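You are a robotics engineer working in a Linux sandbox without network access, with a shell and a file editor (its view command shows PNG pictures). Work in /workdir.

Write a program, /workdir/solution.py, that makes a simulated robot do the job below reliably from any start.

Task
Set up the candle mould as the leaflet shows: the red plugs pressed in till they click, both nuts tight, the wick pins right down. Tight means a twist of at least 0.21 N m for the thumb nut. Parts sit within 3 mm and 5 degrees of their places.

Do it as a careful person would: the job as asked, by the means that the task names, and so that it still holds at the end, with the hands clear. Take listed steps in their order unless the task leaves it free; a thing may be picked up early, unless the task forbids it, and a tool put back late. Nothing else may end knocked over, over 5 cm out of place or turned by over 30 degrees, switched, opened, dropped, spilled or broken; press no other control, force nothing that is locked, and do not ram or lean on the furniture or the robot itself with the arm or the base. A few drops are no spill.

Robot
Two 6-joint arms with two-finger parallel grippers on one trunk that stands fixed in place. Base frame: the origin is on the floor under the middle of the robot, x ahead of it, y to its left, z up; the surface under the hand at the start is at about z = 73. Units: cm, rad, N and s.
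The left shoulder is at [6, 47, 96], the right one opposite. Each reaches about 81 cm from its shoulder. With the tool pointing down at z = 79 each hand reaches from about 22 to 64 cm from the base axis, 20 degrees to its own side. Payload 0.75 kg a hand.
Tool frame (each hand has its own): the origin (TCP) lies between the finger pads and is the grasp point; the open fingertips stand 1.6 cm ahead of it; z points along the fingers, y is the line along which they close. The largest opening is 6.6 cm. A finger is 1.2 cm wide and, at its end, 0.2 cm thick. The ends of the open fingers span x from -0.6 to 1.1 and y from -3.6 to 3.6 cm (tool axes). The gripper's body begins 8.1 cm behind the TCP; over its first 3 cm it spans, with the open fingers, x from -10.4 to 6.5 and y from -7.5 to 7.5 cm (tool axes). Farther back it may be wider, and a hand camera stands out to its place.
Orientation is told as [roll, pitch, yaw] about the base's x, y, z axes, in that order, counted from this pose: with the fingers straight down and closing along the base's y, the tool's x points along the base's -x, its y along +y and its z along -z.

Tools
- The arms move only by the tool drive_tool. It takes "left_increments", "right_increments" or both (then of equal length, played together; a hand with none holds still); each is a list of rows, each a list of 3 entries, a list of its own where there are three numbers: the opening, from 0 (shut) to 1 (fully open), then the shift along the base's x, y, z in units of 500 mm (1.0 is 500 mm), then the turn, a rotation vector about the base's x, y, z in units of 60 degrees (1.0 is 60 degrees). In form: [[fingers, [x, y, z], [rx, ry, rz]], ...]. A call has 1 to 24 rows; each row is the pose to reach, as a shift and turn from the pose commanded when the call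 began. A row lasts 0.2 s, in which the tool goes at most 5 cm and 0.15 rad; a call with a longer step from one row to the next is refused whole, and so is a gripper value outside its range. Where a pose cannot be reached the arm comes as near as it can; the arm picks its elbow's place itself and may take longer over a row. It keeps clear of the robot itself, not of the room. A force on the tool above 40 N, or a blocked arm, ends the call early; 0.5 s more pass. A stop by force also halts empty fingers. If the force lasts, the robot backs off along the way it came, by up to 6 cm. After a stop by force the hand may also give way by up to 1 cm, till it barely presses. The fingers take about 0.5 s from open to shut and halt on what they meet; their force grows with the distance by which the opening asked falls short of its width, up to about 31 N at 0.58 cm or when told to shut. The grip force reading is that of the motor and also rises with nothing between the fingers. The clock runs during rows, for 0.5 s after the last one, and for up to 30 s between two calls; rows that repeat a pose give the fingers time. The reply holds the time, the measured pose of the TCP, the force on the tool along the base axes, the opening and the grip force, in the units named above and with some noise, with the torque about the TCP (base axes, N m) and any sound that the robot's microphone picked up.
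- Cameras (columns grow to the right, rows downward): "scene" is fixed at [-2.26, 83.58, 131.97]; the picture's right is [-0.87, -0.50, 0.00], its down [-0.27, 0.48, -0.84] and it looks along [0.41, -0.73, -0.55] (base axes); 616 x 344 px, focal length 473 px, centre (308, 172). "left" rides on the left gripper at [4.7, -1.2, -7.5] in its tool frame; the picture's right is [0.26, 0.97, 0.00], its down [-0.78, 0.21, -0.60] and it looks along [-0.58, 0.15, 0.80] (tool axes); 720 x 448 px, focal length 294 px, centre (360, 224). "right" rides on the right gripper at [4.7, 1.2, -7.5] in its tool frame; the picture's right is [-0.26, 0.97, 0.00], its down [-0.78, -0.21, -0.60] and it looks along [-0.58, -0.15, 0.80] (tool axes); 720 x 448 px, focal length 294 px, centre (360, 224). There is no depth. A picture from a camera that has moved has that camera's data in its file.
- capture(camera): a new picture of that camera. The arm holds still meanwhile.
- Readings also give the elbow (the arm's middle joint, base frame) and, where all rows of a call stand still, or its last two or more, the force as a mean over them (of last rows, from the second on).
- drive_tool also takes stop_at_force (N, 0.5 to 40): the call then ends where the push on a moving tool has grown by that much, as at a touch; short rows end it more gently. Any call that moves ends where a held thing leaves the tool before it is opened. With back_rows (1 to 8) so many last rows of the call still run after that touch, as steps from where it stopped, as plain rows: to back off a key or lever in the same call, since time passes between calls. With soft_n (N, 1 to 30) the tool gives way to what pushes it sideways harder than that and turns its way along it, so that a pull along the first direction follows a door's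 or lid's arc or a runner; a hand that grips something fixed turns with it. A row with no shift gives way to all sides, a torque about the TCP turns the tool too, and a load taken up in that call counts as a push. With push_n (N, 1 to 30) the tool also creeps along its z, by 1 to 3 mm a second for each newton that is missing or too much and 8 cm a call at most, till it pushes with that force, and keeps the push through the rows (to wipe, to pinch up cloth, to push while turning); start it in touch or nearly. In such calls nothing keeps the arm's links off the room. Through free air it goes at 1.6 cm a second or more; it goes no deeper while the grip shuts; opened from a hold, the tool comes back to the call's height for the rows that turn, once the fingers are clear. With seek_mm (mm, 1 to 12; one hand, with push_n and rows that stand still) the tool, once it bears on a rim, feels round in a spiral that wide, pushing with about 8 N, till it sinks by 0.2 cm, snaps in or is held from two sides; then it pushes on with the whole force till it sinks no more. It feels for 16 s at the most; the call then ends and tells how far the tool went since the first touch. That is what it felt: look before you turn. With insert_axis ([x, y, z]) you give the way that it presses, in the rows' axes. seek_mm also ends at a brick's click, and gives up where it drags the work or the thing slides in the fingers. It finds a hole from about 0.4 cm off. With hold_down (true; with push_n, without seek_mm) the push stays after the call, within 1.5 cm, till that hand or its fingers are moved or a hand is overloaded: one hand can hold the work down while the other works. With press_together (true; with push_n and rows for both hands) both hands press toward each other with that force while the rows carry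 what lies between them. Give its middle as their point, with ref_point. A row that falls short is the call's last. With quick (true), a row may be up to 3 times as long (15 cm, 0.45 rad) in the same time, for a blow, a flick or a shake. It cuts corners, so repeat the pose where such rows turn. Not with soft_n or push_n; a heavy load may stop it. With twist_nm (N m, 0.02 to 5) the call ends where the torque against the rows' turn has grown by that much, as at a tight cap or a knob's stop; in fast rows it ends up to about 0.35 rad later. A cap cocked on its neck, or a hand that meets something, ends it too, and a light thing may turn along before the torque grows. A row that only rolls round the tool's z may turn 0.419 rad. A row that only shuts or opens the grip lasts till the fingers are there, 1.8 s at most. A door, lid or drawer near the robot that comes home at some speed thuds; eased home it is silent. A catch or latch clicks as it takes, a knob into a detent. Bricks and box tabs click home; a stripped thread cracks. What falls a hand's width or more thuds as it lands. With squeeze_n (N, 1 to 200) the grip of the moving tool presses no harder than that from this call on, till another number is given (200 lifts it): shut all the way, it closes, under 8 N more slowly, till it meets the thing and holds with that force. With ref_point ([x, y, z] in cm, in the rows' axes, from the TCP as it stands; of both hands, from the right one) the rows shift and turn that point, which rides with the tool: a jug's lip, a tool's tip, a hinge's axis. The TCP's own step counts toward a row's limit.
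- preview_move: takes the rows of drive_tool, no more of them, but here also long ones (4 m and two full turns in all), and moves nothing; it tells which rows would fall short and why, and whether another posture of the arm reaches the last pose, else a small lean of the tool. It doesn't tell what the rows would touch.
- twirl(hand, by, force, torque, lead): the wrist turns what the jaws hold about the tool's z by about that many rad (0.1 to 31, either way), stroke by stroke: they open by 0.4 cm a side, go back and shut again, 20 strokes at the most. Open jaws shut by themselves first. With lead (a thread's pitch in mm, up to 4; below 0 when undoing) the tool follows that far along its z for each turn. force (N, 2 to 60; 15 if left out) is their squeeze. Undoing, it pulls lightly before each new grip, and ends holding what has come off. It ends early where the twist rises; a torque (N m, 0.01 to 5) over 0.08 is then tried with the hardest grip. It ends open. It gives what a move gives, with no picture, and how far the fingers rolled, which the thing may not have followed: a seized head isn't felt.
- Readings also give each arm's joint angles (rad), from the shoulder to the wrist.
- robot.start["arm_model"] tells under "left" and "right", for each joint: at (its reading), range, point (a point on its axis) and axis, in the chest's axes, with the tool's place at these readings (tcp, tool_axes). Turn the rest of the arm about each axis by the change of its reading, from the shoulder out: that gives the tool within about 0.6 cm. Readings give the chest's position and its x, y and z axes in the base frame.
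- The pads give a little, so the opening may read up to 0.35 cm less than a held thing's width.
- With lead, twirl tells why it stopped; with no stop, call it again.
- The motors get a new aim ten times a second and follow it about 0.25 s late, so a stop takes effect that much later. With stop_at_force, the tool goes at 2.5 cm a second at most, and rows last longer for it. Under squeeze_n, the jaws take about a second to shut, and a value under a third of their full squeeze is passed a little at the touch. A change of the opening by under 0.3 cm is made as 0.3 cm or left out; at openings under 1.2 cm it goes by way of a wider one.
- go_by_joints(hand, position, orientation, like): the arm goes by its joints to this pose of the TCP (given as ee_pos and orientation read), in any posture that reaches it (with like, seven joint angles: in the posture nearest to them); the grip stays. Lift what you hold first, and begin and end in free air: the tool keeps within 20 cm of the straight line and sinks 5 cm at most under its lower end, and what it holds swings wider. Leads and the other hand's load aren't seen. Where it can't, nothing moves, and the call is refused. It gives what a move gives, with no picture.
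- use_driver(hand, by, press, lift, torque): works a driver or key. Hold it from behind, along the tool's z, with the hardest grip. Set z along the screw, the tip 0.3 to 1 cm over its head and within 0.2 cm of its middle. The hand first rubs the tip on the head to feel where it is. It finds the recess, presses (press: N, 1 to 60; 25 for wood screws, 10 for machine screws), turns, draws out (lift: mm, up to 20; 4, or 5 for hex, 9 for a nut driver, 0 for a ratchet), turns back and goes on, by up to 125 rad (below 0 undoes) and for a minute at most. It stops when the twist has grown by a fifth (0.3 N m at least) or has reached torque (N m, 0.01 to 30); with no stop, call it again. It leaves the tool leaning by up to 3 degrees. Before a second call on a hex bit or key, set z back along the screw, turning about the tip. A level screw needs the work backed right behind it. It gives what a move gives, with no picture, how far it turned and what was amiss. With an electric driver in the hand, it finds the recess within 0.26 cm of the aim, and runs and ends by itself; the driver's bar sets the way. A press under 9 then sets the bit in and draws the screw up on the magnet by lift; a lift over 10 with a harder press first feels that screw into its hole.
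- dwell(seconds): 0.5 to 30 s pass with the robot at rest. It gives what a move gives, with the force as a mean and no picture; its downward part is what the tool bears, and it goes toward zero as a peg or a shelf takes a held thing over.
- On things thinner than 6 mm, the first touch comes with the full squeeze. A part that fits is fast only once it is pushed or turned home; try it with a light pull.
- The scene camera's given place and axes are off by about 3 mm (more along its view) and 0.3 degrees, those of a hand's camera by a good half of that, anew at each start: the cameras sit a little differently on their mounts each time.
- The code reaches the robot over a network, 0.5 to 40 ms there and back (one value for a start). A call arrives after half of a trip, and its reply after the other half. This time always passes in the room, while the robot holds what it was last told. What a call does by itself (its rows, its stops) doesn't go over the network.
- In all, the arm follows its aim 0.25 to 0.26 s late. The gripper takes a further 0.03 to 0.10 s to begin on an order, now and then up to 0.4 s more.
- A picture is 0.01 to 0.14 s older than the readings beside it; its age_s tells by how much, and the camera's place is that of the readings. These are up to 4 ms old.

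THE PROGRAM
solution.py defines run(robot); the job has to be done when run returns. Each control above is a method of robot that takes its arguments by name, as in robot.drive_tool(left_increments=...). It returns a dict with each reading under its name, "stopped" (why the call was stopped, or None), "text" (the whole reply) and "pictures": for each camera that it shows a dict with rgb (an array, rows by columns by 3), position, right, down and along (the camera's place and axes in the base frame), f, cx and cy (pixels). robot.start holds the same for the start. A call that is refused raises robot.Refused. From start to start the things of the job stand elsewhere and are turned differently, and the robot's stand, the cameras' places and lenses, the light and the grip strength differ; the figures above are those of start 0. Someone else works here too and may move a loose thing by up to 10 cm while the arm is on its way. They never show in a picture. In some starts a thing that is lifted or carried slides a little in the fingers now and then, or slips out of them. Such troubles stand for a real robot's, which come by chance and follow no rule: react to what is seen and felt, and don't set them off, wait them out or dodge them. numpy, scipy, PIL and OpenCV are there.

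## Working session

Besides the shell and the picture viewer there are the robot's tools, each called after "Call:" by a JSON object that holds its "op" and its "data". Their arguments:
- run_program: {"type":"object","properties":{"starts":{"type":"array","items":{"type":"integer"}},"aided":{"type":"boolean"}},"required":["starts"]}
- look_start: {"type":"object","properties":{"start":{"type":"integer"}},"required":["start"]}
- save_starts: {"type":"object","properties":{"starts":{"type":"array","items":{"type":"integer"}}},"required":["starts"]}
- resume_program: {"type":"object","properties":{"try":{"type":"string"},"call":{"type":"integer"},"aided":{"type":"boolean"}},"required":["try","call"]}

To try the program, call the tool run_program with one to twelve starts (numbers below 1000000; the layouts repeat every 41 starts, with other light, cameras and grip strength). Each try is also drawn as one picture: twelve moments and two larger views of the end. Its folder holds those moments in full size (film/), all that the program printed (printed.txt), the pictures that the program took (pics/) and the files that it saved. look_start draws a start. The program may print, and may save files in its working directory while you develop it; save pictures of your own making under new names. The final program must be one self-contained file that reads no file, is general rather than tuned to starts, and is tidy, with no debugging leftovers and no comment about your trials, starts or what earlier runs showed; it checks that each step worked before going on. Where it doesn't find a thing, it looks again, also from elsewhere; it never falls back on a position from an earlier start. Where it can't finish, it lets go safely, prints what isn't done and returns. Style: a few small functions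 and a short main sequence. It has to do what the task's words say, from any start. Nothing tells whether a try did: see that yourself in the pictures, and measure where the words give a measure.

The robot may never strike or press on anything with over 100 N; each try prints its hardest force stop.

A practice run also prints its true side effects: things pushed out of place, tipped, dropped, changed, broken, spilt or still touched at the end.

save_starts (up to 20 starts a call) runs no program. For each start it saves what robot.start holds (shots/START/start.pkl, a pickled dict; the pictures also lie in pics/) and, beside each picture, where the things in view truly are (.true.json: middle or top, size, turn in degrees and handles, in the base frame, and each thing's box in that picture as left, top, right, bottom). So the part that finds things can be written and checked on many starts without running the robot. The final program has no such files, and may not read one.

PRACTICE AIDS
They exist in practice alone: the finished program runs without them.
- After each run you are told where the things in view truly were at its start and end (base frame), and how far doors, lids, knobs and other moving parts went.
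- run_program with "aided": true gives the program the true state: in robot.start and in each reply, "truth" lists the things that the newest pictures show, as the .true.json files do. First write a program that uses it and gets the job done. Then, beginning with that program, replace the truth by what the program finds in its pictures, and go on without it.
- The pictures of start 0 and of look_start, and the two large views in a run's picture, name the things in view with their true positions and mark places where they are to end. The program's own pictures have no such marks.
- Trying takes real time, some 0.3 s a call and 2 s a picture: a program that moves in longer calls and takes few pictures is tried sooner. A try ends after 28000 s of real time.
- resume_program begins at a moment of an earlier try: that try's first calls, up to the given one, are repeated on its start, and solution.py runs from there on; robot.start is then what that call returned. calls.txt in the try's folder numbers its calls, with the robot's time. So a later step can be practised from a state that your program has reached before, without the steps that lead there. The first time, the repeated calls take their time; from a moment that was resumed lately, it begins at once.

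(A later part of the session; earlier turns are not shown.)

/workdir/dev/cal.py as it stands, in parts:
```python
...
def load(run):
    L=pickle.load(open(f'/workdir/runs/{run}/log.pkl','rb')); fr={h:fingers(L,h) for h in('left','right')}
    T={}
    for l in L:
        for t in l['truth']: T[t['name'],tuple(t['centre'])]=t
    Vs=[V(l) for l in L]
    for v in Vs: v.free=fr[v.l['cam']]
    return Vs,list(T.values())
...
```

View /workdir/v/b.png

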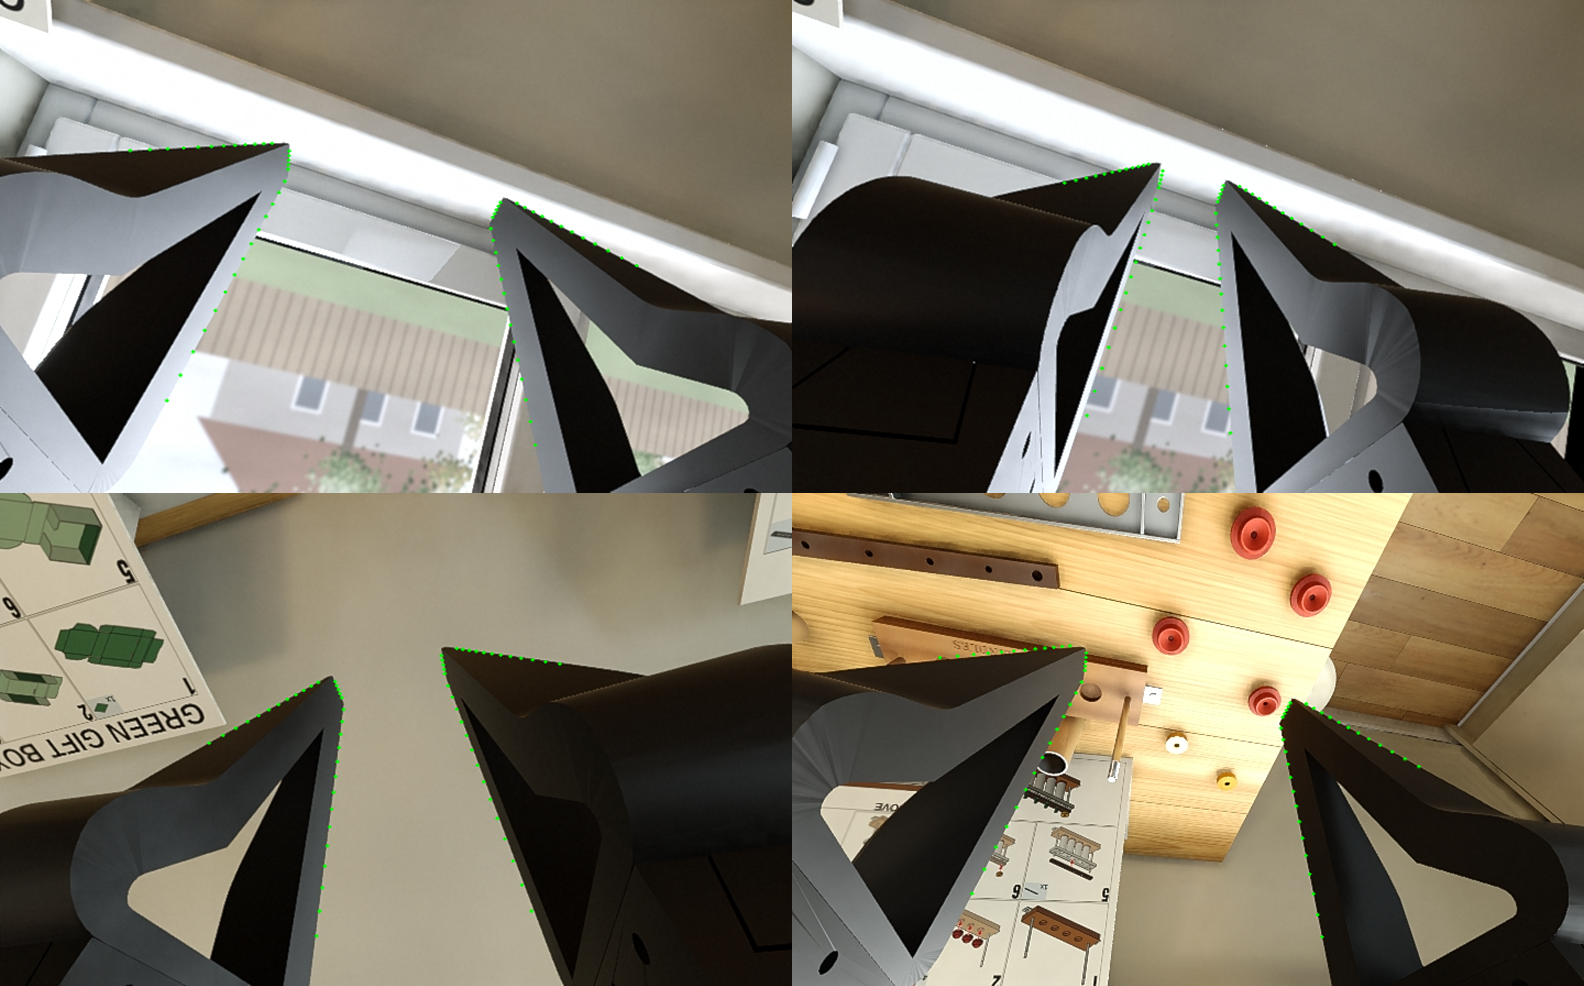

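```bash
cd /workdir; ls; ls dev runs; cat dev/lib1.py; cat solution.py
```

```text
dev
mont.py
pics
runs
shots
solution.py
start0
stats.py
v
dev:
__pycache__
ba.py
cal.py
fing.py
geo.pkl
kerr.pkl
kerr.py
kerr2.py
kin.py
lib0.py
lib1.py
o1.txt
o2.txt
sheet.py

runs:
002_start1
005_start0
006_start5
007_start21
007_start23
007_start28
007_start8
008_start5
from lib0 import *
def ry(a): return Rot.from_rotvec([0,a,0]).as_matrix()
def rz(a): return Rot.from_rotvec([0,0,a]).as_matrix()
SG={'left':np.array([-1,1,1,-1,1,-1]),'right':np.ones(6)}
def fk(h,a):
    A=rz(a[0]); F=A@ry(a[1]+a[2]); R=F@rz(a[3])@ry(a[4])@rz(a[5])
    return SH[h]+A@ry(a[1])@[5.955,0,30]+30*F[:,2]+19.98*R[:,2],R
def ik(h,p,R):
    w=np.array(p)-19.98*R[:,2]-SH[h]; l1=np.hypot(5.955,30); f=np.arctan2(5.955,30)
    b=np.arccos((w@w-l1**2-900)/(60*l1)); a0=np.arctan2(w[1],w[0]); a1=np.arctan2(np.hypot(*w[:2]),w[2])-np.arctan2(30*np.sin(b),l1+30*np.cos(b))-f
    M=(rz(a0)@ry(a1+b+f)).T@R
    return np.array([a0,a1,b+f,np.arctan2(M[1,2],M[0,2]),np.arccos(M[2,2]),np.arctan2(M[2,1],-M[2,0])])
def jac(h,a):
    p,R=fk(h,a); J=[]
    for e in np.eye(6):
        p2,R2=fk(h,a+e*1e-5); J.append(np.r_[p2-p,Rot.from_matrix(R2@R.T).as_rotvec()]/1e-5)
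    return np.array(J).T
class C(B):
    def __init__(s,robot):
        super().__init__(robot); s.cmd={h:(np.array(s.r[h+'_ee_pos']),R0.copy()) for h in SG}
    def q(s,h): return np.array(s.r[h+'_joint angles'])[[0,1,3,4,5,6]]*SG[h]
    def qc(s,h): return ik(h,*s.cmd[h])
    def tau(s,h): return jac(h,s.q(h)).T@np.r_[np.array(s.r.get(h+'_mean force',s.r[h+'_contact_force']))/100,s.r[h+'_ft_torque']]
    def play(s,h,qs,g=None,**k):
        g=s.g[h] if g is None else g
        for i in range(0,len(qs),24):
            P=[fk(h,q) for q in qs[i:i+24]]; p0,Rn=s.cmd[h]
            s.rows(h,[[g,p-p0,Rot.from_matrix(R@Rn.T).as_rotvec()] for p,R in P],**k); s.cmd[h]=P[-1]
            if s.r['stopped'] or 'reach' in s.r['text']: print('!!',s.r['stopped'],[l for l in s.r['text'].split('\n') if 'reach' in l])
    def to(s,h,q,g=None,hold=2):
        a=s.qc(h); n=int(abs(q-a).max()/.05)+1
        s.play(h,[a+(q-a)*k/n for k in range(1,n+1)]+[q]*hold,g)
    def dither(s,h):
        a=s.qc(h); u=np.array([1,1,-1.5,1.5,1.5,1.5])*.02
        s.play(h,[a+u*x*(-1)**j for j,x in enumerate(np.linspace(1,0,12)) for _ in (0,1)])
import sys; sys.path.insert(0,'/workdir/dev')
from lib1 import *
def run(robot):
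    b=C(robot); h='left'
    def rep(t): print(t,'e',np.round((b.qc(h)-b.q(h))*1000).astype(int),'tau',np.round(b.tau(h),2),'dp',np.round(b.cmd[h][0]-b.r[h+'_ee_pos'],2))
    rep('start'); print(robot.preview_move(left_increments=[[1,[0,0,0],[0,0,0]],[1,[1,0,0],[0,0,0]]])['text'])
    b.dither(h); rep('dith')
    for p,R in (([35,15,100],ori(0,0)),([50,5,92],ori(-45,30)),([32,32,85],ori(0,0))):
        q=ik(h,p,R); b.to(h,q); rep('go'); b.r=robot.dwell(seconds=10); rep('dwell'); b.dither(h); rep('dith')
        u=np.array([1,1,-1,1,1,1])*.04
        for sg in (1,-1):
            b.to(h,q+sg*u); rep('u%d'%sg); b.to(h,q); rep('back')
        b.r=robot.dwell(seconds=3); rep('dwell')
    b.to(h,ik(h,[35,15,100],ori(0,0))); b.dither(h); rep('dith')
    b.r=robot.go_by_joints(hand=h,position=[36,16,100],orientation=[0,0,0]); b.cmd[h]=(np.array([36,16,100.]),R0); rep('gbj'); b.dither(h); rep('dith')
    b.to(h,ik(h,[40,24,100],ori(0,0)));b.to(h,ik(h,[40,24,80],ori(0,0)),g=0)
    for z in (75.5,74.5,73.5,72.5,71.5,70.5,69.5,72,76):
        b.to(h,ik(h,[40,24,z],ori(0,0)),hold=4); rep('press %.1f'%z); print('    ',b.r[h+'_ee_pos'],b.r[h+'_contact_force'],b.r[h+'_ft_torque'])
    b.to(h,ik(h,[40,24,100],ori(0,0)))
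    for h,s in (('left',1),('right',-1)):
        b.to(h,ik(h,[38,35*s,100],ori(0,0)));b.to(h,ik(h,[60,45*s,105],ori(0,50)))
        for g in (1,.75,.5,.3,.15,0):
            b.to(h,b.qc(h),g,3); b.cap(h,str(b.r[h+'_grip_width']))
    b.save()
```

```bash
cd /workdir; cat dev/lib0.py dev/cal.py dev/sheet.py; cat stats.py
```

```text
import numpy as np, pickle
from scipy.spatial.transform import Rotation as Rot
np.set_printoptions(precision=3,suppress=True,linewidth=200)
R0=np.diag([-1.,1,-1])
def ori(yaw,tilt,roll=0): return Rot.from_euler('xyz',np.radians([roll,-tilt,yaw])).as_matrix()@R0
def pose(r,h): return np.array(r[h+'_ee_pos']), Rot.from_euler('xyz',r[h+'_orientation']).as_matrix()@R0
SH={'left':np.array([6,47,96.]),'right':np.array([6,-47,96.])}
def reach(h,p,R): return np.linalg.norm(np.array(p)-20*R[:,2]-SH[h])
class B:
    def __init__(s,robot):
        s.robot=robot; s.r=robot.start; s.log=[]; s.g={'left':1,'right':1}; s.truth=robot.start.get('truth')
    def rows(s,h,rows,**k):
        s.r=s.robot.drive_tool(**{h+'_increments':[[float(g),[float(x)/50 for x in d],[float(x)/(np.pi/3) for x in w]] for g,d,w in rows]},**k)
        s.g[h]=rows[-1][0]
        return s.r
    def go(s,h,p,R,g=None,v=3.5,**k):
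        g=s.g[h] if g is None else g
        p0,Rn=pose(s.r,h)
        d=np.array(p)-p0; w=Rot.from_matrix(R@Rn.T).as_rotvec()
        n=min(22,int(max(np.linalg.norm(d)/v,np.linalg.norm(w)/0.12))+1)
        rows=[[g,d*j/n,w*j/n] for j in range(1,n+1)]
        r=s.rows(h,rows+[rows[-1]],**k)
        if r['stopped'] or 'reach' in r['text']: print('!!',h,p,r['stopped'],[l for l in r['text'].split('\n') if 'reach' in l])
        return r
    def cap(s,c,tag=''):
        r=s.robot.capture(camera=c)
        s.truth=r.get('truth')
        s.log.append(dict(cam=c,tag=tag,pic=r['pictures'][c],truth=r.get('truth'),r={k:v for k,v in s.r.items() if k not in('pictures','truth','text')}))
        return r['pictures'][c]
    def save(s): pickle.dump(s.log,open('log.pkl','wb'))
import pickle,cv2,numpy as np,sys
from scipy.spatial.transform import Rotation as Rot
from scipy.ndimage import map_coordinates
np.set_printoptions(precision=3,suppress=True,linewidth=200)
R0=np.diag([-1.,1,-1])
def rv(w): return Rot.from_rotvec(w).as_matrix()
def rz(a): return rv([0,0,a])
class V:
    def __init__(s,l):
        p=l['pic']; s.l=l; s.rgb=p['rgb']; s.f=p['f']; s.c=np.array([p['cx'],p['cy']])-.5
        M=np.array([p['right'],p['down'],p['along']]).T; u,_,vt=np.linalg.svd(M); s.R=u@vt; s.p=np.array(p['position'],float)
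        s.R0,s.p0=s.R.copy(),s.p.copy()
        h=l['cam']; s.tcp=np.array(l['r'][h+'_ee_pos']); s.Rt=Rot.from_euler('xyz',l['r'][h+'_orientation']).as_matrix()@R0
        s.im=cv2.GaussianBlur((s.rgb.astype(np.float32)/255),(0,0),.8)
        s.gx=cv2.Sobel(s.im,-1,1,0)/8; s.gy=cv2.Sobel(s.im,-1,0,1)/8
        s.free=None
    def proj(s,P,R=None,p=None):
        R=s.R if R is None else R; p=s.p if p is None else p
        c=(P-p)@R; return c[...,:2]/np.maximum(c[...,2:],1e-3)*s.f+s.c
    def ray(s,uv): 
        uv=np.asarray(uv,float); return np.concatenate([(uv-s.c)/s.f,np.ones(uv.shape[:-1]+(1,))],-1)@s.R.T
    def onz(s,uv,z):
        d=s.ray(uv); return s.p+d*((z-s.p[2])/d[...,2:])
    def samp(s,im,uv):
        sh=uv.shape[:-1]; m=uv.reshape(-1,2).astype(np.float32)
        n=len(m); m=np.vstack([m,np.zeros((-n%512,2),np.float32)]).reshape(-1,512,2)
        o=cv2.remap(im,m,None,cv2.INTER_LINEAR); return o.reshape((-1,)+im.shape[2:])[:n].reshape(sh+im.shape[2:])
    def normals(s,P,T):
        uv=s.proj(P); t=s.proj(P+T*.01)-uv; t/=np.linalg.norm(t,axis=1,keepdims=True)+1e-12
        return uv,np.stack([-t[:,1],t[:,0]],1)
    def ok(s,uv,m=4):
        o=(uv[...,0]>m)&(uv[...,0]<719-m)&(uv[...,1]>m)&(uv[...,1]<447-m)
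        if s.free is not None: o&=s.samp(s.free,uv)>.99
        return o
    def find(s,P,T,k):
        uv,n=s.normals(P,T); t=np.arange(-k,k+.01,.5)
        q=uv[:,None]+n[:,None]*t[None,:,None]
        g=np.linalg.norm(s.samp(s.gx,q)*n[:,None,:1]+s.samp(s.gy,q)*n[:,None,1:],axis=2)
        pk=np.zeros_like(g); pk[:,1:-1]=g[:,1:-1]*((g[:,1:-1]>=g[:,2:])&(g[:,1:-1]>g[:,:-2]))
        j=np.clip(np.argmax(np.sqrt(pk)*np.exp(-.5*(t/k*1.2)**2),1),1,len(t)-2); i=np.arange(len(j))
        a,b,c=g[i,j-1],g[i,j],g[i,j+1]
        d=t[j]+.5*np.clip(.5*(a-c)/(a-2*b+c-1e-9),-1,1)
        w=np.clip(pk[i,j]/.025,0,1)**2*s.ok(uv)
        return uv+n*d[:,None],n,w
def circ(c,r,n=24):
    a=np.arange(n)*2*np.pi/n; return np.array(c)+r*np.stack([np.cos(a),np.sin(a),0*a],1),np.stack([-np.sin(a),np.cos(a),0*a],1)
def seg(a,b,n):
    a=np.array(a,float);b=np.array(b,float); t=(np.arange(n)+.5)/n; return a+t[:,None]*(b-a),np.tile((b-a)/np.linalg.norm(b-a),(n,1))
def cat(L): return np.vstack([l[0] for l in L]),np.vstack([l[1] for l in L])
def rect(l,w,z,n=24,m=5): 
    c=[[-l/2,-w/2,z],[l/2,-w/2,z],[l/2,w/2,z],[-l/2,w/2,z]]
    return cat([seg(c[i],c[(i+1)%4],[n,m][i%2]) for i in range(4)])
def put(m,c,yaw): R=rz(yaw); return m[0]@R.T+c,m[1]@R.T
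def fingers(L,h):
    A=np.array([l['pic']['rgb'] for l in L if l['cam']==h]).astype(np.float32)
    m=(np.sort(A[...,0]-A[...,2],0)[-3]<45)&(np.percentile(A.max(3),40,axis=0)<95)
    m=cv2.morphologyEx(m.astype(np.uint8),cv2.MORPH_OPEN,np.ones((5,5)))
    return 1-cv2.dilate(m,np.ones((9,9))).astype(np.float32)
def known(truth):
    M=[]
    for t in truth:
        if 'yaw' not in t: continue
        c=np.array(t['centre'][:2]+[73.]); y=np.radians(t['yaw'])
        if t['name']=='wick bar': M.append(put(rect(27,2,1.2),c,y))
        if t['name']=='pouring pan': M.append(put(rect(27,5.2,1.4),c,y))
        if t['name']=='rubber plug': M.append(put(circ([0,0,1.3],2),c,0))
        if t['name']=='thumb nut': M.append(put(circ([0,0,1.5],1.5),c,0))
        if t['name']=='mould tube': M.append(put(circ([0,0,8.5],1.65),c,0))
    return cat(M)
def coarse(v,P,T):
    uv,n=v.normals(P,T); best=[]
    gx=cv2.GaussianBlur(v.gx,(0,0),2.5); gy=cv2.GaussianBlur(v.gy,(0,0),2.5)
    a=np.radians(np.arange(-7,7.1,.7)); W=np.array(np.meshgrid(a,a,a[1::2])).reshape(3,-1).T@v.R0.T
    Rs=rv(W); ps=v.p0+0*W
    c=np.einsum('knj,kji->kni',P[None]-ps[:,None],Rs@v.R0); q=c[...,:2]/np.maximum(c[...,2:],1e-3)*v.f+v.c
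    g=np.linalg.norm(v.samp(gx,q)*n[None,:,:1]+v.samp(gy,q)*n[None,:,1:],axis=2)
    sc=(np.minimum(g,.03)*v.ok(q)).sum(1); k=sc.argmax(); v.R=Rs[k]@v.R0
def refine(v,P,T,ks=(10,8,6,4,3,2,2)):
    for k in ks:
        q,n,w=v.find(P,T,k)
        for it in range(4):
            f=lambda x:((v.proj(P,rv(x[:3])@v.R,v.p+x[3:])-q)*n).sum(1)
            r=f(np.zeros(6)); J=np.stack([(f(e*1e-4)-r)/1e-4 for e in np.eye(6)],1)
            ww=w/(1+(r/(k*.25))**2)
            x=-np.linalg.solve(J.T@(J*ww[:,None])+np.diag([10,10,10,1,1,1]),J.T@(ww*r))
            v.R=rv(x[:3])@v.R; v.p=v.p+x[3:]
    return (w*(abs(r)<1)).sum(),v.ok(v.proj(P)).sum()
def draw(v,P,sc=2,col=(0,255,0),im=None):
    if im is None: im=cv2.resize(np.ascontiguousarray(v.rgb[:,:,::-1]),None,fx=sc,fy=sc,interpolation=cv2.INTER_CUBIC)
    for u in v.proj(P):
        if abs(u).max()<2000: cv2.circle(im,tuple(int(x) for x in ((u+.5)*sc-.5)*16),int(16*max(1,sc/2)),col,-1,cv2.LINE_AA,4)
    return im
def top(v,c,z,w,h,s=30):
    X,Y=np.meshgrid(c[1]-(np.arange(w*s)/s-w/2),c[0]-(np.arange(h*s)/s-h/2))
    uv=v.proj(np.stack([Y,X,0*X+z],-1)).astype(np.float32)
    return cv2.remap(np.ascontiguousarray(v.rgb[:,:,::-1]),uv,None,cv2.INTER_CUBIC)
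def load(run):
    L=pickle.load(open(f'/workdir/runs/{run}/log.pkl','rb')); fr={h:fingers(L,h) for h in('left','right')}
    T={}
    for l in L:
        for t in l['truth']: T[t['name'],tuple(t['centre'])]=t
    Vs=[V(l) for l in L]
    for v in Vs: v.free=fr[v.l['cam']]
    return Vs,list(T.values())
if __name__=='__main__':
    from sheet import sheet
    Vs,tr=load(sys.argv[1]); P,T=known(tr); ims=[]
    for i,v in enumerate(Vs):
        coarse(v,P,T); a=refine(v,P,T); dR=v.R@v.R0.T
        print(i,v.l['cam'],'%d/%d'%a,np.degrees(Rot.from_matrix(dR).as_rotvec()),'cam',v.p-v.p0,'tcp',v.p+dR@(v.tcp-v.p0)-v.tcp)
    pickle.dump([(v.R,v.p) for v in Vs],open(f'/workdir/runs/{sys.argv[1]}/poses.pkl','wb'))
    sheet([draw(Vs[i],P,1)[::-1,::-1] for i in (2,4,8,19,27,30)],'/workdir/v/b.png',2,1)
import pickle,cv2,numpy as np,sys
def sheet(ims,path,cols=3,sc=1.0,labels=None):
    ims=[cv2.resize(i,None,fx=sc,fy=sc,interpolation=cv2.INTER_AREA if sc<1 else cv2.INTER_CUBIC) for i in ims]
    if labels is not None:
        for i,l in zip(ims,labels): cv2.putText(i,str(l),(5,18),0,0.55,(0,255,255),2)
    while len(ims)%cols: ims.append(ims[0]*0)
    cv2.imwrite(path,np.vstack([np.hstack(ims[k:k+cols]) for k in range(0,len(ims),cols)]))
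if __name__=='__main__':
    L=pickle.load(open(sys.argv[1]+'/log.pkl','rb'))
    idx=eval(sys.argv[2])
    sheet([np.ascontiguousarray(L[i]['pic']['rgb'][::-1,::-1,::-1]) for i in idx],'/workdir/v/b.png',int(sys.argv[3]),float(sys.argv[4]),[f"{i} {L[i]['tag']}" for i in idx])
import pickle,json,numpy as np
names=set()
for i in range(43):
    s=pickle.load(open(f'shots/{i}/start.pkl','rb'))
    t=json.load(open(f'shots/{i}/pics/000_scene.true.json'))['things']
    d={}
    for x in t:
        names.add((x['name'],tuple(x.get('size',[]))))
        d.setdefault(x['name'],[]).append(x)
    f=lambda n,y=False:' '.join('(%.0f,%.0f%s)'%(x['centre'][0],x['centre'][1],(',%d'%x['yaw'] if y else '')) for x in d.get(n,[]))
    sh=s['arm_model']['left']['point'][1]; 
    z=d['rubber plug'][0]['foot_top_z'][0]
    print(i,'z',z,'sh',sh,s['arm_model']['right']['point'][1][1],s['chest position'],'L',np.round(s['left_ee_pos']),'R',np.round(s['right_ee_pos']))
    print('   pan',f('pouring pan',1),'bar',f('wick bar',1),'tube',f('mould tube'),'pin',f('wick pin'),'plug',f('rubber plug'),'nut',f('thumb nut'))
print(names)
```

View /workdir/start0/pics/000_scene.png

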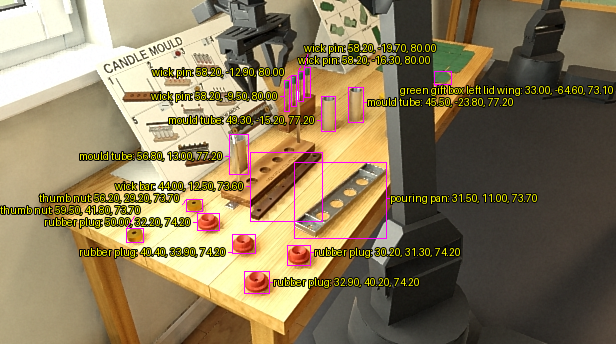

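```bash
cd /workdir; python3 stats.py | cut -c1-260 | head -84
```

```text
0 z 73.0 sh [6.0, 47.0, 0.0] -47.0 [-0.01, -0.01, 96.0] L [ 41.  23. 101.] R [ 35. -69. 100.]
   pan (32,11,-97) bar (44,12,92) tube (46,-24) (49,-15) (57,13) pin (58,-10) (58,-13) (58,-16) (58,-20) plug (33,40) (30,31) (50,32) (40,34) nut (60,42) (56,29)
1 z 73.0 sh [6.0, 47.0, 0.0] -47.0 [-0.01, 0.0, 96.01] L [ 35.   4. 101.] R [ 37. -36. 108.]
   pan (32,-9,-84) bar (40,-20,-85) tube (56,-5) (44,-42) (34,-36) (49,-33) pin (58,-30) (58,-33) (58,-36) (58,-40) plug (35,18) (32,11) (48,18) (42,5) nut (62,18) (56,9)
2 z 73.0 sh [6.0, 47.0, 0.0] -47.0 [0.0, 0.0, 96.01] L [ 28.   5. 104.] R [ 34. -24. 107.]
   pan (29,-10,-95) bar (37,-12,-94) tube (36,-33) (46,-42) (46,-34) (52,-13) pin (53,-24) (53,-28) (53,-31) (53,-35) plug (28,22) (32,8) (36,22) (32,16) nut (49,22) (53,15)
3 z 73.0 sh [6.0, 47.0, 0.0] -47.0 [0.01, -0.02, 96.01] L [ 33.  11. 101.] R [ 33. -25. 104.]
   pan  bar (34,-9,85) tube (33,-37) (32,-28) (46,-18) (43,-40) pin (48,-24) (48,-28) (48,-31) (48,-35) plug (34,21) (34,9) nut (46,8) (48,15)
4 z 73.0 sh [6.0, 47.0, 0.0] -47.0 [0.01, -0.02, 96.01] L [ 33.  13. 101.] R [ 33. -12. 101.]
   pan (31,5,89) bar (41,8,-101) tube (56,1) (44,-13) (37,-33) (57,-7) pin (58,-14) (58,-18) (58,-21) (58,-25) plug (32,38) (35,25) (35,31) (45,29) nut (52,26) (55,20)
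5 z 73.0 sh [6.0, 47.0, 0.0] -47.0 [-0.01, 0.0, 96.01] L [ 32.  15. 101.] R [ 33. -13. 101.]
   pan (34,0,-91) bar (40,0,-90) tube (40,-30) (43,-23) (45,-3) (56,-9) pin (58,-20) (58,-23) (58,-26) (58,-30) plug (33,28) (32,19) (44,27) (43,19) nut (56,24) (57,3)
6 z 73.0 sh [6.0, 47.0, 0.0] -47.0 [0.0, -0.0, 96.0] L [ 29.   3. 107.] R [ 30. -18. 111.]
   pan (25,-12,-89) bar (31,-13,-85) tube (35,-37) (47,-40) (52,-20) (60,-40) pin (53,-30) (53,-33) (53,-36) (53,-40) plug (27,17) (26,6) (35,21) (40,11) nut (42,19) (51,16)
7 z 73.0 sh [6.0, 47.0, 0.0] -47.0 [-0.01, -0.01, 96.0] L [ 33.  14. 106.] R [ 32. -15. 103.]
   pan (32,-7,-95) bar (42,3,-98) tube (55,-10) (35,-26) (51,-35) (56,-2) pin (58,-14) (58,-18) (58,-21) (58,-25) plug (36,34) (34,26) (46,35) (33,14) nut (53,32) (49,26)
8 z 73.0 sh [6.0, 47.0, 0.0] -47.0 [-0.01, 0.0, 95.98] L [ 33.  13. 101.] R [ 31. -17. 109.]
   pan (26,-4,-90) bar (34,-4,-96) tube (42,-34) (35,-28) (51,-3) (46,-26) pin (53,-20) (53,-23) (53,-26) (53,-30) plug (30,29) (24,20) (50,22) (32,19) nut (49,30) (50,6)
9 z 73.0 sh [6.0, 47.0, 0.0] -47.0 [-0.0, 0.0, 96.0] L [ 31.  16. 103.] R [ 33. -13. 101.]
   pan (28,12,94) bar (38,6,-92) tube (39,-18) (31,-19) (50,-31) (33,-7) pin (53,-10) (53,-13) (53,-16) (53,-20) plug (27,38) (27,30) (43,30) (37,23) nut (51,37) (52,21)
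10 z 73.0 sh [6.0, 47.0, 0.0] -47.0 [0.0, 0.01, 96.0] L [ 35.   4. 101.] R [ 36. -31. 110.]
   pan (24,-4,-88) bar (32,-5,-93) tube (46,-7) (32,-23) (52,-41) (48,-19) pin (48,-24) (48,-28) (48,-31) (48,-35) plug (20,24) (26,16) (27,24) (39,13) nut (32,18) (48,18)
11 z 73.0 sh [6.0, 47.0, 0.0] -47.0 [-0.01, -0.01, 96.01] L [ 33.  12. 101.] R [ 31. -17. 110.]
   pan (27,-4,-94) bar (37,2,100) tube (53,-39) (33,-30) (36,-21) (52,-13) pin (53,-20) (53,-23) (53,-26) (53,-30) plug (27,27) (33,29) (42,31) (50,16) nut (48,29) (51,23)
12 z 73.0 sh [6.0, 47.0, 0.0] -47.0 [-0.0, -0.01, 96.0] L [ 35.   5. 101.] R [ 37. -34. 111.]
   pan (37,-13,-84) bar (47,-7,-86) tube (61,-17) (45,-42) (50,-34) (36,-37) pin (63,-24) (63,-28) (63,-31) (63,-35) plug (38,24) (40,16) (52,16) (46,15) nut (71,23) (40,6)
13 z 73.0 sh [6.0, 47.0, 0.0] -47.0 [0.01, -0.01, 96.0] L [ 33.  13. 105.] R [ 35. -22. 104.]
   pan (26,-2,-86) bar (35,5,-85) tube (58,-38) (43,-25) (32,-28) (34,-41) pin (53,-20) (53,-23) (53,-26) (53,-30) plug (26,28) (25,19) (49,28) (36,25) nut (58,28) (49,21)
14 z 73.0 sh [6.0, 47.0, 0.0] -47.0 [-0.01, 0.0, 95.99] L [ 29.   5. 104.] R [ 32. -27. 111.]
   pan (38,-1,-80) bar (41,-31,-89) tube (56,-17) (31,-26) (46,-36) (34,-33) pin (58,-24) (58,-28) (58,-31) (58,-35) plug (36,24) (37,18) (43,24) (56,12) nut (50,22) (58,-2)
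15 z 73.0 sh [6.0, 47.0, 0.0] -47.0 [0.01, 0.01, 96.0] L [ 35.   7. 101.] R [ 29. -20. 112.]
   pan  bar (30,-0,-81) tube (47,-2) (33,-38) (30,-18) (28,-28) pin (48,-20) (48,-23) (48,-26) (48,-30) plug (22,30) (36,27) (48,12) nut (48,30) (47,6)
16 z 73.0 sh [6.0, 47.0, 0.0] -47.0 [-0.0, 0.01, 96.02] L [ 35.   2. 101.] R [ 34. -30. 111.]
   pan (31,-25,-86) bar (41,-12,-87) tube (50,-58) (38,-51) (57,-24) (44,-37) pin (58,-34) (58,-38) (58,-41) (58,-45) plug (36,13) (34,0) (45,13) (45,7) nut (58,12) (54,6)
17 z 73.0 sh [6.0, 47.0, 0.0] -47.0 [0.01, 0.01, 96.01] L [ 28.   5. 105.] R [ 35. -30. 107.]
   pan (33,-7,-96) bar (40,-6,-92) tube (44,-31) (31,-30) (48,-45) (56,-12) pin (58,-24) (58,-28) (58,-31) (58,-35) plug (33,22) (34,12) (41,24) (45,13) nut (48,23) (45,6)
18 z 73.0 sh [6.0, 47.0, 0.0] -47.0 [0.0, -0.0, 96.0] L [ 27.  11. 108.] R [ 32. -72. 106.]
   pan (36,2,-90) bar (62,18,96) tube (55,-43) (48,-10) (45,-4) (45,-29) pin (63,-20) (63,-23) (63,-26) (63,-30) plug (38,27) (42,20) (53,30) (48,10) nut (53,22) (48,18)
19 z 73.0 sh [6.0, 47.0, 0.0] -47.0 [-0.0, 0.01, 96.01] L [ 35.  30. 104.] R [ 34.  -9. 101.]
   pan (29,10,-88) bar (38,8,87) tube (39,-12) (45,-26) (51,18) (46,-11) pin (53,-10) (53,-13) (53,-16) (53,-20) plug (31,36) (31,29) (39,35) (41,28) nut (48,33) (50,26)
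20 z 73.0 sh [6.0, 47.0, 0.0] -47.0 [-0.01, 0.01, 96.0] L [ 33.  12. 101.] R [ 28.  -9. 107.]
   pan (28,-6,-66) bar (46,15,-93) tube (28,-29) (37,-38) (42,-15) (42,-30) pin (48,-14) (48,-18) (48,-21) (48,-25) plug (23,33) (29,32) (24,13) nut (41,35) (39,27)
21 z 73.0 sh [6.0, 47.0, 0.0] -47.0 [-0.0, -0.0, 95.99] L [ 33.  13. 101.] R [ 32. -15. 105.]
   pan (28,-10,-84) bar (36,-8,-86) tube (46,-34) (29,-38) (51,-6) (38,-26) pin (53,-20) (53,-23) (53,-26) (53,-30) plug (28,26) (35,14) (39,28) (28,19) nut (51,26) (51,20)
22 z 73.0 sh [6.0, 47.0, 0.0] -47.0 [-0.0, 0.0, 96.0] L [ 34.   8. 101.] R [ 28. -21. 111.]
   pan (28,-10,-90) bar (39,-10,-91) tube (28,-35) (46,-33) (52,-18) (66,-45) pin (53,-30) (53,-33) (53,-36) (53,-40) plug (27,18) (26,10) (36,18) (35,9) nut (54,18) (43,12)
23 z 73.0 sh [6.0, 47.0, 0.0] -47.0 [0.0, 0.01, 96.0] L [ 33.  13. 101.] R [ 36. -21. 101.]
   pan (25,-3,-88) bar (35,-2,-98) tube (41,-37) (43,-27) (33,-20) (30,-35) pin (53,-20) (53,-23) (53,-26) (53,-30) plug (34,30) (31,18) (45,21) (41,29) nut (51,22) (52,16)
24 z 73.0 sh [6.0, 47.0, 0.0] -47.0 [0.01, -0.0, 96.0] L [ 33.  13. 101.] R [ 33. -13. 106.]
   pan (32,-3,-87) bar (39,8,-91) tube (45,-13) (45,-27) (32,-22) (50,-36) pin (58,-14) (58,-18) (58,-21) (58,-25) plug (32,33) (31,23) (44,34) (39,27) nut (63,31) (44,11)
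25 z 73.0 sh [6.0, 47.0, 0.0] -47.0 [0.03, -0.01, 96.0] L [ 33.  13. 101.] R [ 30. -20. 111.]
   pan (28,-2,-87) bar (38,1,-81) tube (44,-22) (65,-27) (31,-22) (32,-34) pin (53,-20) (53,-23) (53,-26) (53,-30) plug (27,28) (25,17) (38,28) (35,21) nut (48,23) (40,21)
26 z 73.0 sh [6.0, 47.0, 0.0] -47.0 [0.01, -0.01, 96.01] L [ 34.  11. 104.] R [ 37. -20. 101.]
   pan (23,-2,-98) bar (32,3,-93) tube (62,-27) (37,-26) (31,-19) (42,-16) pin (48,-14) (48,-18) (48,-21) (48,-25) plug (25,32) (23,22) (43,26) (33,23) nut (45,35) (48,15)
27 z 73.0 sh [6.0, 47.0, 0.0] -47.0 [0.0, -0.01, 96.01] L [ 27.  12. 109.] R [ 26. -13. 110.]
   pan (30,0,79) bar (53,16,88) tube (38,-26) (51,-11) (31,-22) (44,-23) pin (53,-20) (53,-23) (53,-26) (53,-30) plug (28,30) (26,19) (35,31) (37,18) nut (41,28) (47,23)
28 z 73.0 sh [6.0, 47.0, 0.0] -47.0 [-0.01, 0.01, 96.0] L [ 34.  10. 101.] R [ 36. -21. 104.]
   pan (33,-11,-86) bar (42,-3,-85) tube (46,-35) (56,-9) (52,-41) (43,-28) pin (58,-20) (58,-23) (58,-26) (58,-30) plug (32,26) (31,18) (45,29) (40,21) nut (54,29) (52,21)
29 z 73.0 sh [6.0, 47.0, 0.0] -47.0 [-0.01, -0.01, 96.0] L [ 31.  17. 107.] R [ 28.  -5. 105.]
   pan (21,3,-92) bar (31,4,-100) tube (30,-25) (33,-18) (47,7) (40,-20) pin (48,-14) (48,-18) (48,-21) (48,-25) plug (20,31) (20,21) (40,33) (29,26) nut (47,33) (41,26)
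30 z 73.0 sh [6.0, 47.0, 0.0] -47.0 [0.0, -0.01, 96.01] L [ 37.  19. 103.] R [ 34.  -9. 101.]
   pan (32,3,-96) bar (42,1,-101) tube (50,-15) (44,-35) (58,13) (40,-23) pin (58,-14) (58,-18) (58,-21) (58,-25) plug (34,34) (42,19) (43,37) (48,30) nut (66,28) (64,21)
31 z 73.0 sh [6.0, 47.0, 0.0] -47.0 [0.01, -0.01, 96.0] L [ 28.   6. 106.] R [ 38. -25. 107.]
   pan (37,-10,-91) bar (44,-4,-84) tube (56,-33) (56,-49) (42,-38) (73,-39) pin (63,-30) (63,-33) (63,-36) (63,-40) plug (37,18) (36,10) (46,14) (52,7) nut (68,18) (58,11)
32 z 73.0 sh [6.0, 47.0, 0.0] -47.0 [-0.02, 0.0, 95.99] L [ 34.  10. 101.] R [ 32. -16. 107.]
   pan (27,1,-95) bar (37,-2,-93) tube (52,-37) (29,-23) (36,-20) (43,-24) pin (53,-20) (53,-23) (53,-26) (53,-30) plug (29,28) (26,20) (39,29) (45,21) nut (51,20) (52,2)
33 z 73.0 sh [6.0, 47.0, 0.0] -47.0 [-0.0, 0.0, 95.99] L [ 28.   8. 105.] R [ 37. -20. 101.]
   pan (33,-5,-96) bar (44,-3,85) tube (56,-4) (31,-31) (44,-25) (38,-26) pin (58,-24) (58,-28) (58,-31) (58,-35) plug (33,21) (35,14) (42,21) (50,20) nut (57,16) (47,15)
34 z 73.0 sh [6.0, 47.0, 0.0] -47.0 [0.0, -0.02, 96.0] L [ 32.  15. 107.] R [ 37. -20. 101.]
   pan (25,8,-91) bar (35,4,-87) tube (31,-32) (33,-20) (55,-28) (39,-19) pin (48,-14) (48,-18) (48,-21) (48,-25) plug (24,34) (24,27) (32,32) (40,26) nut (38,32) (47,23)
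35 z 73.0 sh [6.0, 47.0, 0.0] -47.0 [-0.01, -0.01, 96.0] L [ 33.  13. 104.] R [ 32. -14. 105.]
   pan (27,3,-88) bar (33,2,-90) tube (51,8) (41,-10) (31,-20) (43,-27) pin (53,-14) (53,-18) (53,-21) (53,-25) plug (30,32) (28,24) (48,30) (38,26) nut (55,30) (52,19)
36 z 73.0 sh [6.0, 47.0, 0.0] -47.0 [0.02, 0.01, 96.01] L [ 32.  14. 101.] R [ 31. -17. 109.]
   pan (30,5,-90) bar (38,4,98) tube (49,-24) (57,-35) (41,-32) (57,-9) pin (58,-14) (58,-18) (58,-21) (58,-25) plug (33,30) (34,23) (56,27) (40,24) nut (66,28) (48,23)
37 z 73.0 sh [6.0, 47.0, 0.0] -47.0 [0.02, -0.0, 96.0] L [ 26.  13. 108.] R [ 32. -73. 108.]
   pan (32,3,-99) bar (41,3,-98) tube (68,-22) (38,-26) (36,-34) (54,-20) pin (58,-14) (58,-18) (58,-21) (58,-25) plug (31,34) (32,22) (42,31) (39,22) nut (48,33) (54,23)
38 z 73.0 sh [6.0, 47.0, 0.0] -47.0 [0.01, -0.0, 95.98] L [ 33.  13. 101.] R [ 32. -73. 105.]
   pan (33,-3,82) bar (43,-7,-89) tube (34,-30) (56,-6) (49,-32) (65,-29) pin (58,-14) (58,-18) (58,-21) (58,-25) plug (31,35) (43,17) (35,25) (44,30) nut (57,29) (51,30)
39 z 73.0 sh [6.0, 47.0, 0.0] -47.0 [0.0, 0.0, 96.0] L [ 28.   8. 108.] R [ 31. -18. 110.]
   pan (29,-5,-93) bar (40,-4,-91) tube (39,-32) (38,-46) (47,-36) (41,-26) pin (53,-24) (53,-28) (53,-31) (53,-35) plug (25,25) (30,13) (37,22) (38,14) nut (54,24) (46,22)
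40 z 73.0 sh [6.0, 47.0, 0.0] -47.0 [0.01, 0.01, 96.02] L [ 34.  11. 104.] R [ 31. -73. 100.]
   pan (34,-5,-84) bar (44,-9,-81) tube (45,-35) (43,-29) (52,-20) pin (58,-20) (58,-23) (58,-26) (58,-30) plug (33,29) (37,16) (47,33) (44,12) nut (42,23) (52,25)
41 z 73.0 sh [6.0, 47.0, 0.0] -47.0 [0.0, -0.02, 96.01] L [ 26.  12. 107.] R [ 34. -11. 104.]
   pan (32,11,-97) bar (44,12,92) tube (46,-24) (49,-15) (33,-20) (57,13) pin (58,-10) (58,-13) (58,-16) (58,-20) plug (33,40) (30,31) (50,32) (40,34) nut (60,42) (56,29)
```

```bash
cd /workdir/dev; python3 sheet.py ../runs/007_start8 "[0,2,4,8,12,19,22,27,30]" 3 0.75; python3 -c "
import pickle
L=pickle.load(open('../runs/007_start8/log.pkl','rb'))
for i,l in enumerate(L): h=l['cam']; print(i,h,l['r'][h+'_ee_pos'],l['r'][h+'_orientation'])
print(L[4]['truth'][:4])
"
```

```text
0 left [28.03, 16.04, 99.93] [0.0, 0.269, 0.006]
1 left [28.02, 7.88, 97.93] [-0.002, 0.173, -0.001]
2 left [32.01, 3.97, 98.0] [0.002, -0.003, -0.349]
3 left [34.16, 8.02, 92.98] [-0.004, -0.175, -0.524]
4 left [38.05, 8.02, 92.11] [0.007, -0.267, -0.002]
5 left [39.92, 6.01, 92.08] [-0.007, -0.433, -0.525]
6 left [39.98, 1.93, 93.22] [0.009, -0.614, -0.798]
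7 left [39.89, 5.99, 93.04] [0.002, -0.613, -1.227]
8 left [42.25, 14.42, 94.0] [0.002, -0.346, -1.566]
9 left [35.95, 21.92, 93.97] [0.0, 0.002, -1.576]
10 left [27.87, 17.96, 94.28] [0.004, -0.002, -1.569]
11 left [26.16, 8.02, 91.96] [-0.002, 0.004, -1.571]
12 left [25.65, 7.85, 85.97] [-0.002, 0.0, -0.787]
13 left [26.02, 17.96, 85.95] [0.0, -0.005, 0.002]
14 left [34.01, 23.92, 88.25] [-0.007, -0.002, 0.005]
15 left [42.19, 23.96, 91.94] [-0.002, -0.004, -0.005]
16 left [42.16, 24.07, 94.06] [0.002, -0.005, 0.707]
17 left [31.93, 27.88, 102.14] [-0.004, -0.002, -0.012]
18 right [27.92, -15.76, 100.05] [0.003, 0.26, -0.003]
19 right [28.23, -7.96, 97.81] [-0.005, 0.176, -0.002]
20 right [32.06, -4.03, 98.1] [0.0, 0.0, 0.353]
21 right [34.05, -8.17, 92.88] [-0.007, -0.168, 0.531]
22 right [37.93, -8.05, 92.03] [0.0, -0.263, -0.009]
23 right [40.3, -6.26, 91.95] [-0.005, -0.431, 0.524]
24 right [40.15, -2.05, 93.18] [0.002, -0.616, 0.782]
25 right [39.7, -6.03, 92.72] [0.004, -0.602, 1.234]
26 right [42.39, -14.31, 94.36] [-0.007, -0.354, 1.572]
27 right [35.95, -22.03, 94.07] [0.002, 0.002, 1.567]
28 right [27.98, -17.92, 94.03] [-0.003, 0.005, 1.571]
29 right [25.98, -7.96, 92.12] [0.0, 0.005, 1.571]
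30 right [25.95, -8.01, 89.88] [-0.005, 0.001, 0.778]
31 right [25.99, -18.04, 90.0] [-0.002, -0.002, -0.011]
32 right [34.08, -24.04, 90.04] [0.002, -0.002, 0.003]
33 right [42.08, -23.84, 91.91] [0.0, 0.005, -0.004]
34 right [42.13, -24.05, 94.1] [0.0, -0.005, -0.698]
35 right [31.94, -28.0, 102.08] [0.003, 0.005, 0.003]
[{'name': 'pouring pan', 'centre': [26.5, -4.0, 73.7], 'size': [27.0, 5.2, 1.4], 'yaw': -90.0, 'tilt': 0, 'foot_top_z': [73.0, 74.4]}, {'name': 'wick bar', 'centre': [34.2, -3.9, 73.6], 'size': [27.0, 2.0, 1.2], 'yaw': -96.0, 'tilt': 0, 'foot_top_z': [73.0, 74.2]}, {'name': 'mould tube', 'centre': [41.9, -33.5, 77.2], 'size': [3.5, 3.5, 8.5], 'yaw': 156.0, 'tilt': 0, 'foot_top_z': [73.0, 81.5]}, {'name': 'wick pin', 'centre': [53.2, -19.5, 80.0], 'size': [1.4, 1.4, 13.0], 'yaw': -90.0, 'tilt': 1, 'foot_top_z': [73.5, 86.5]}]
```

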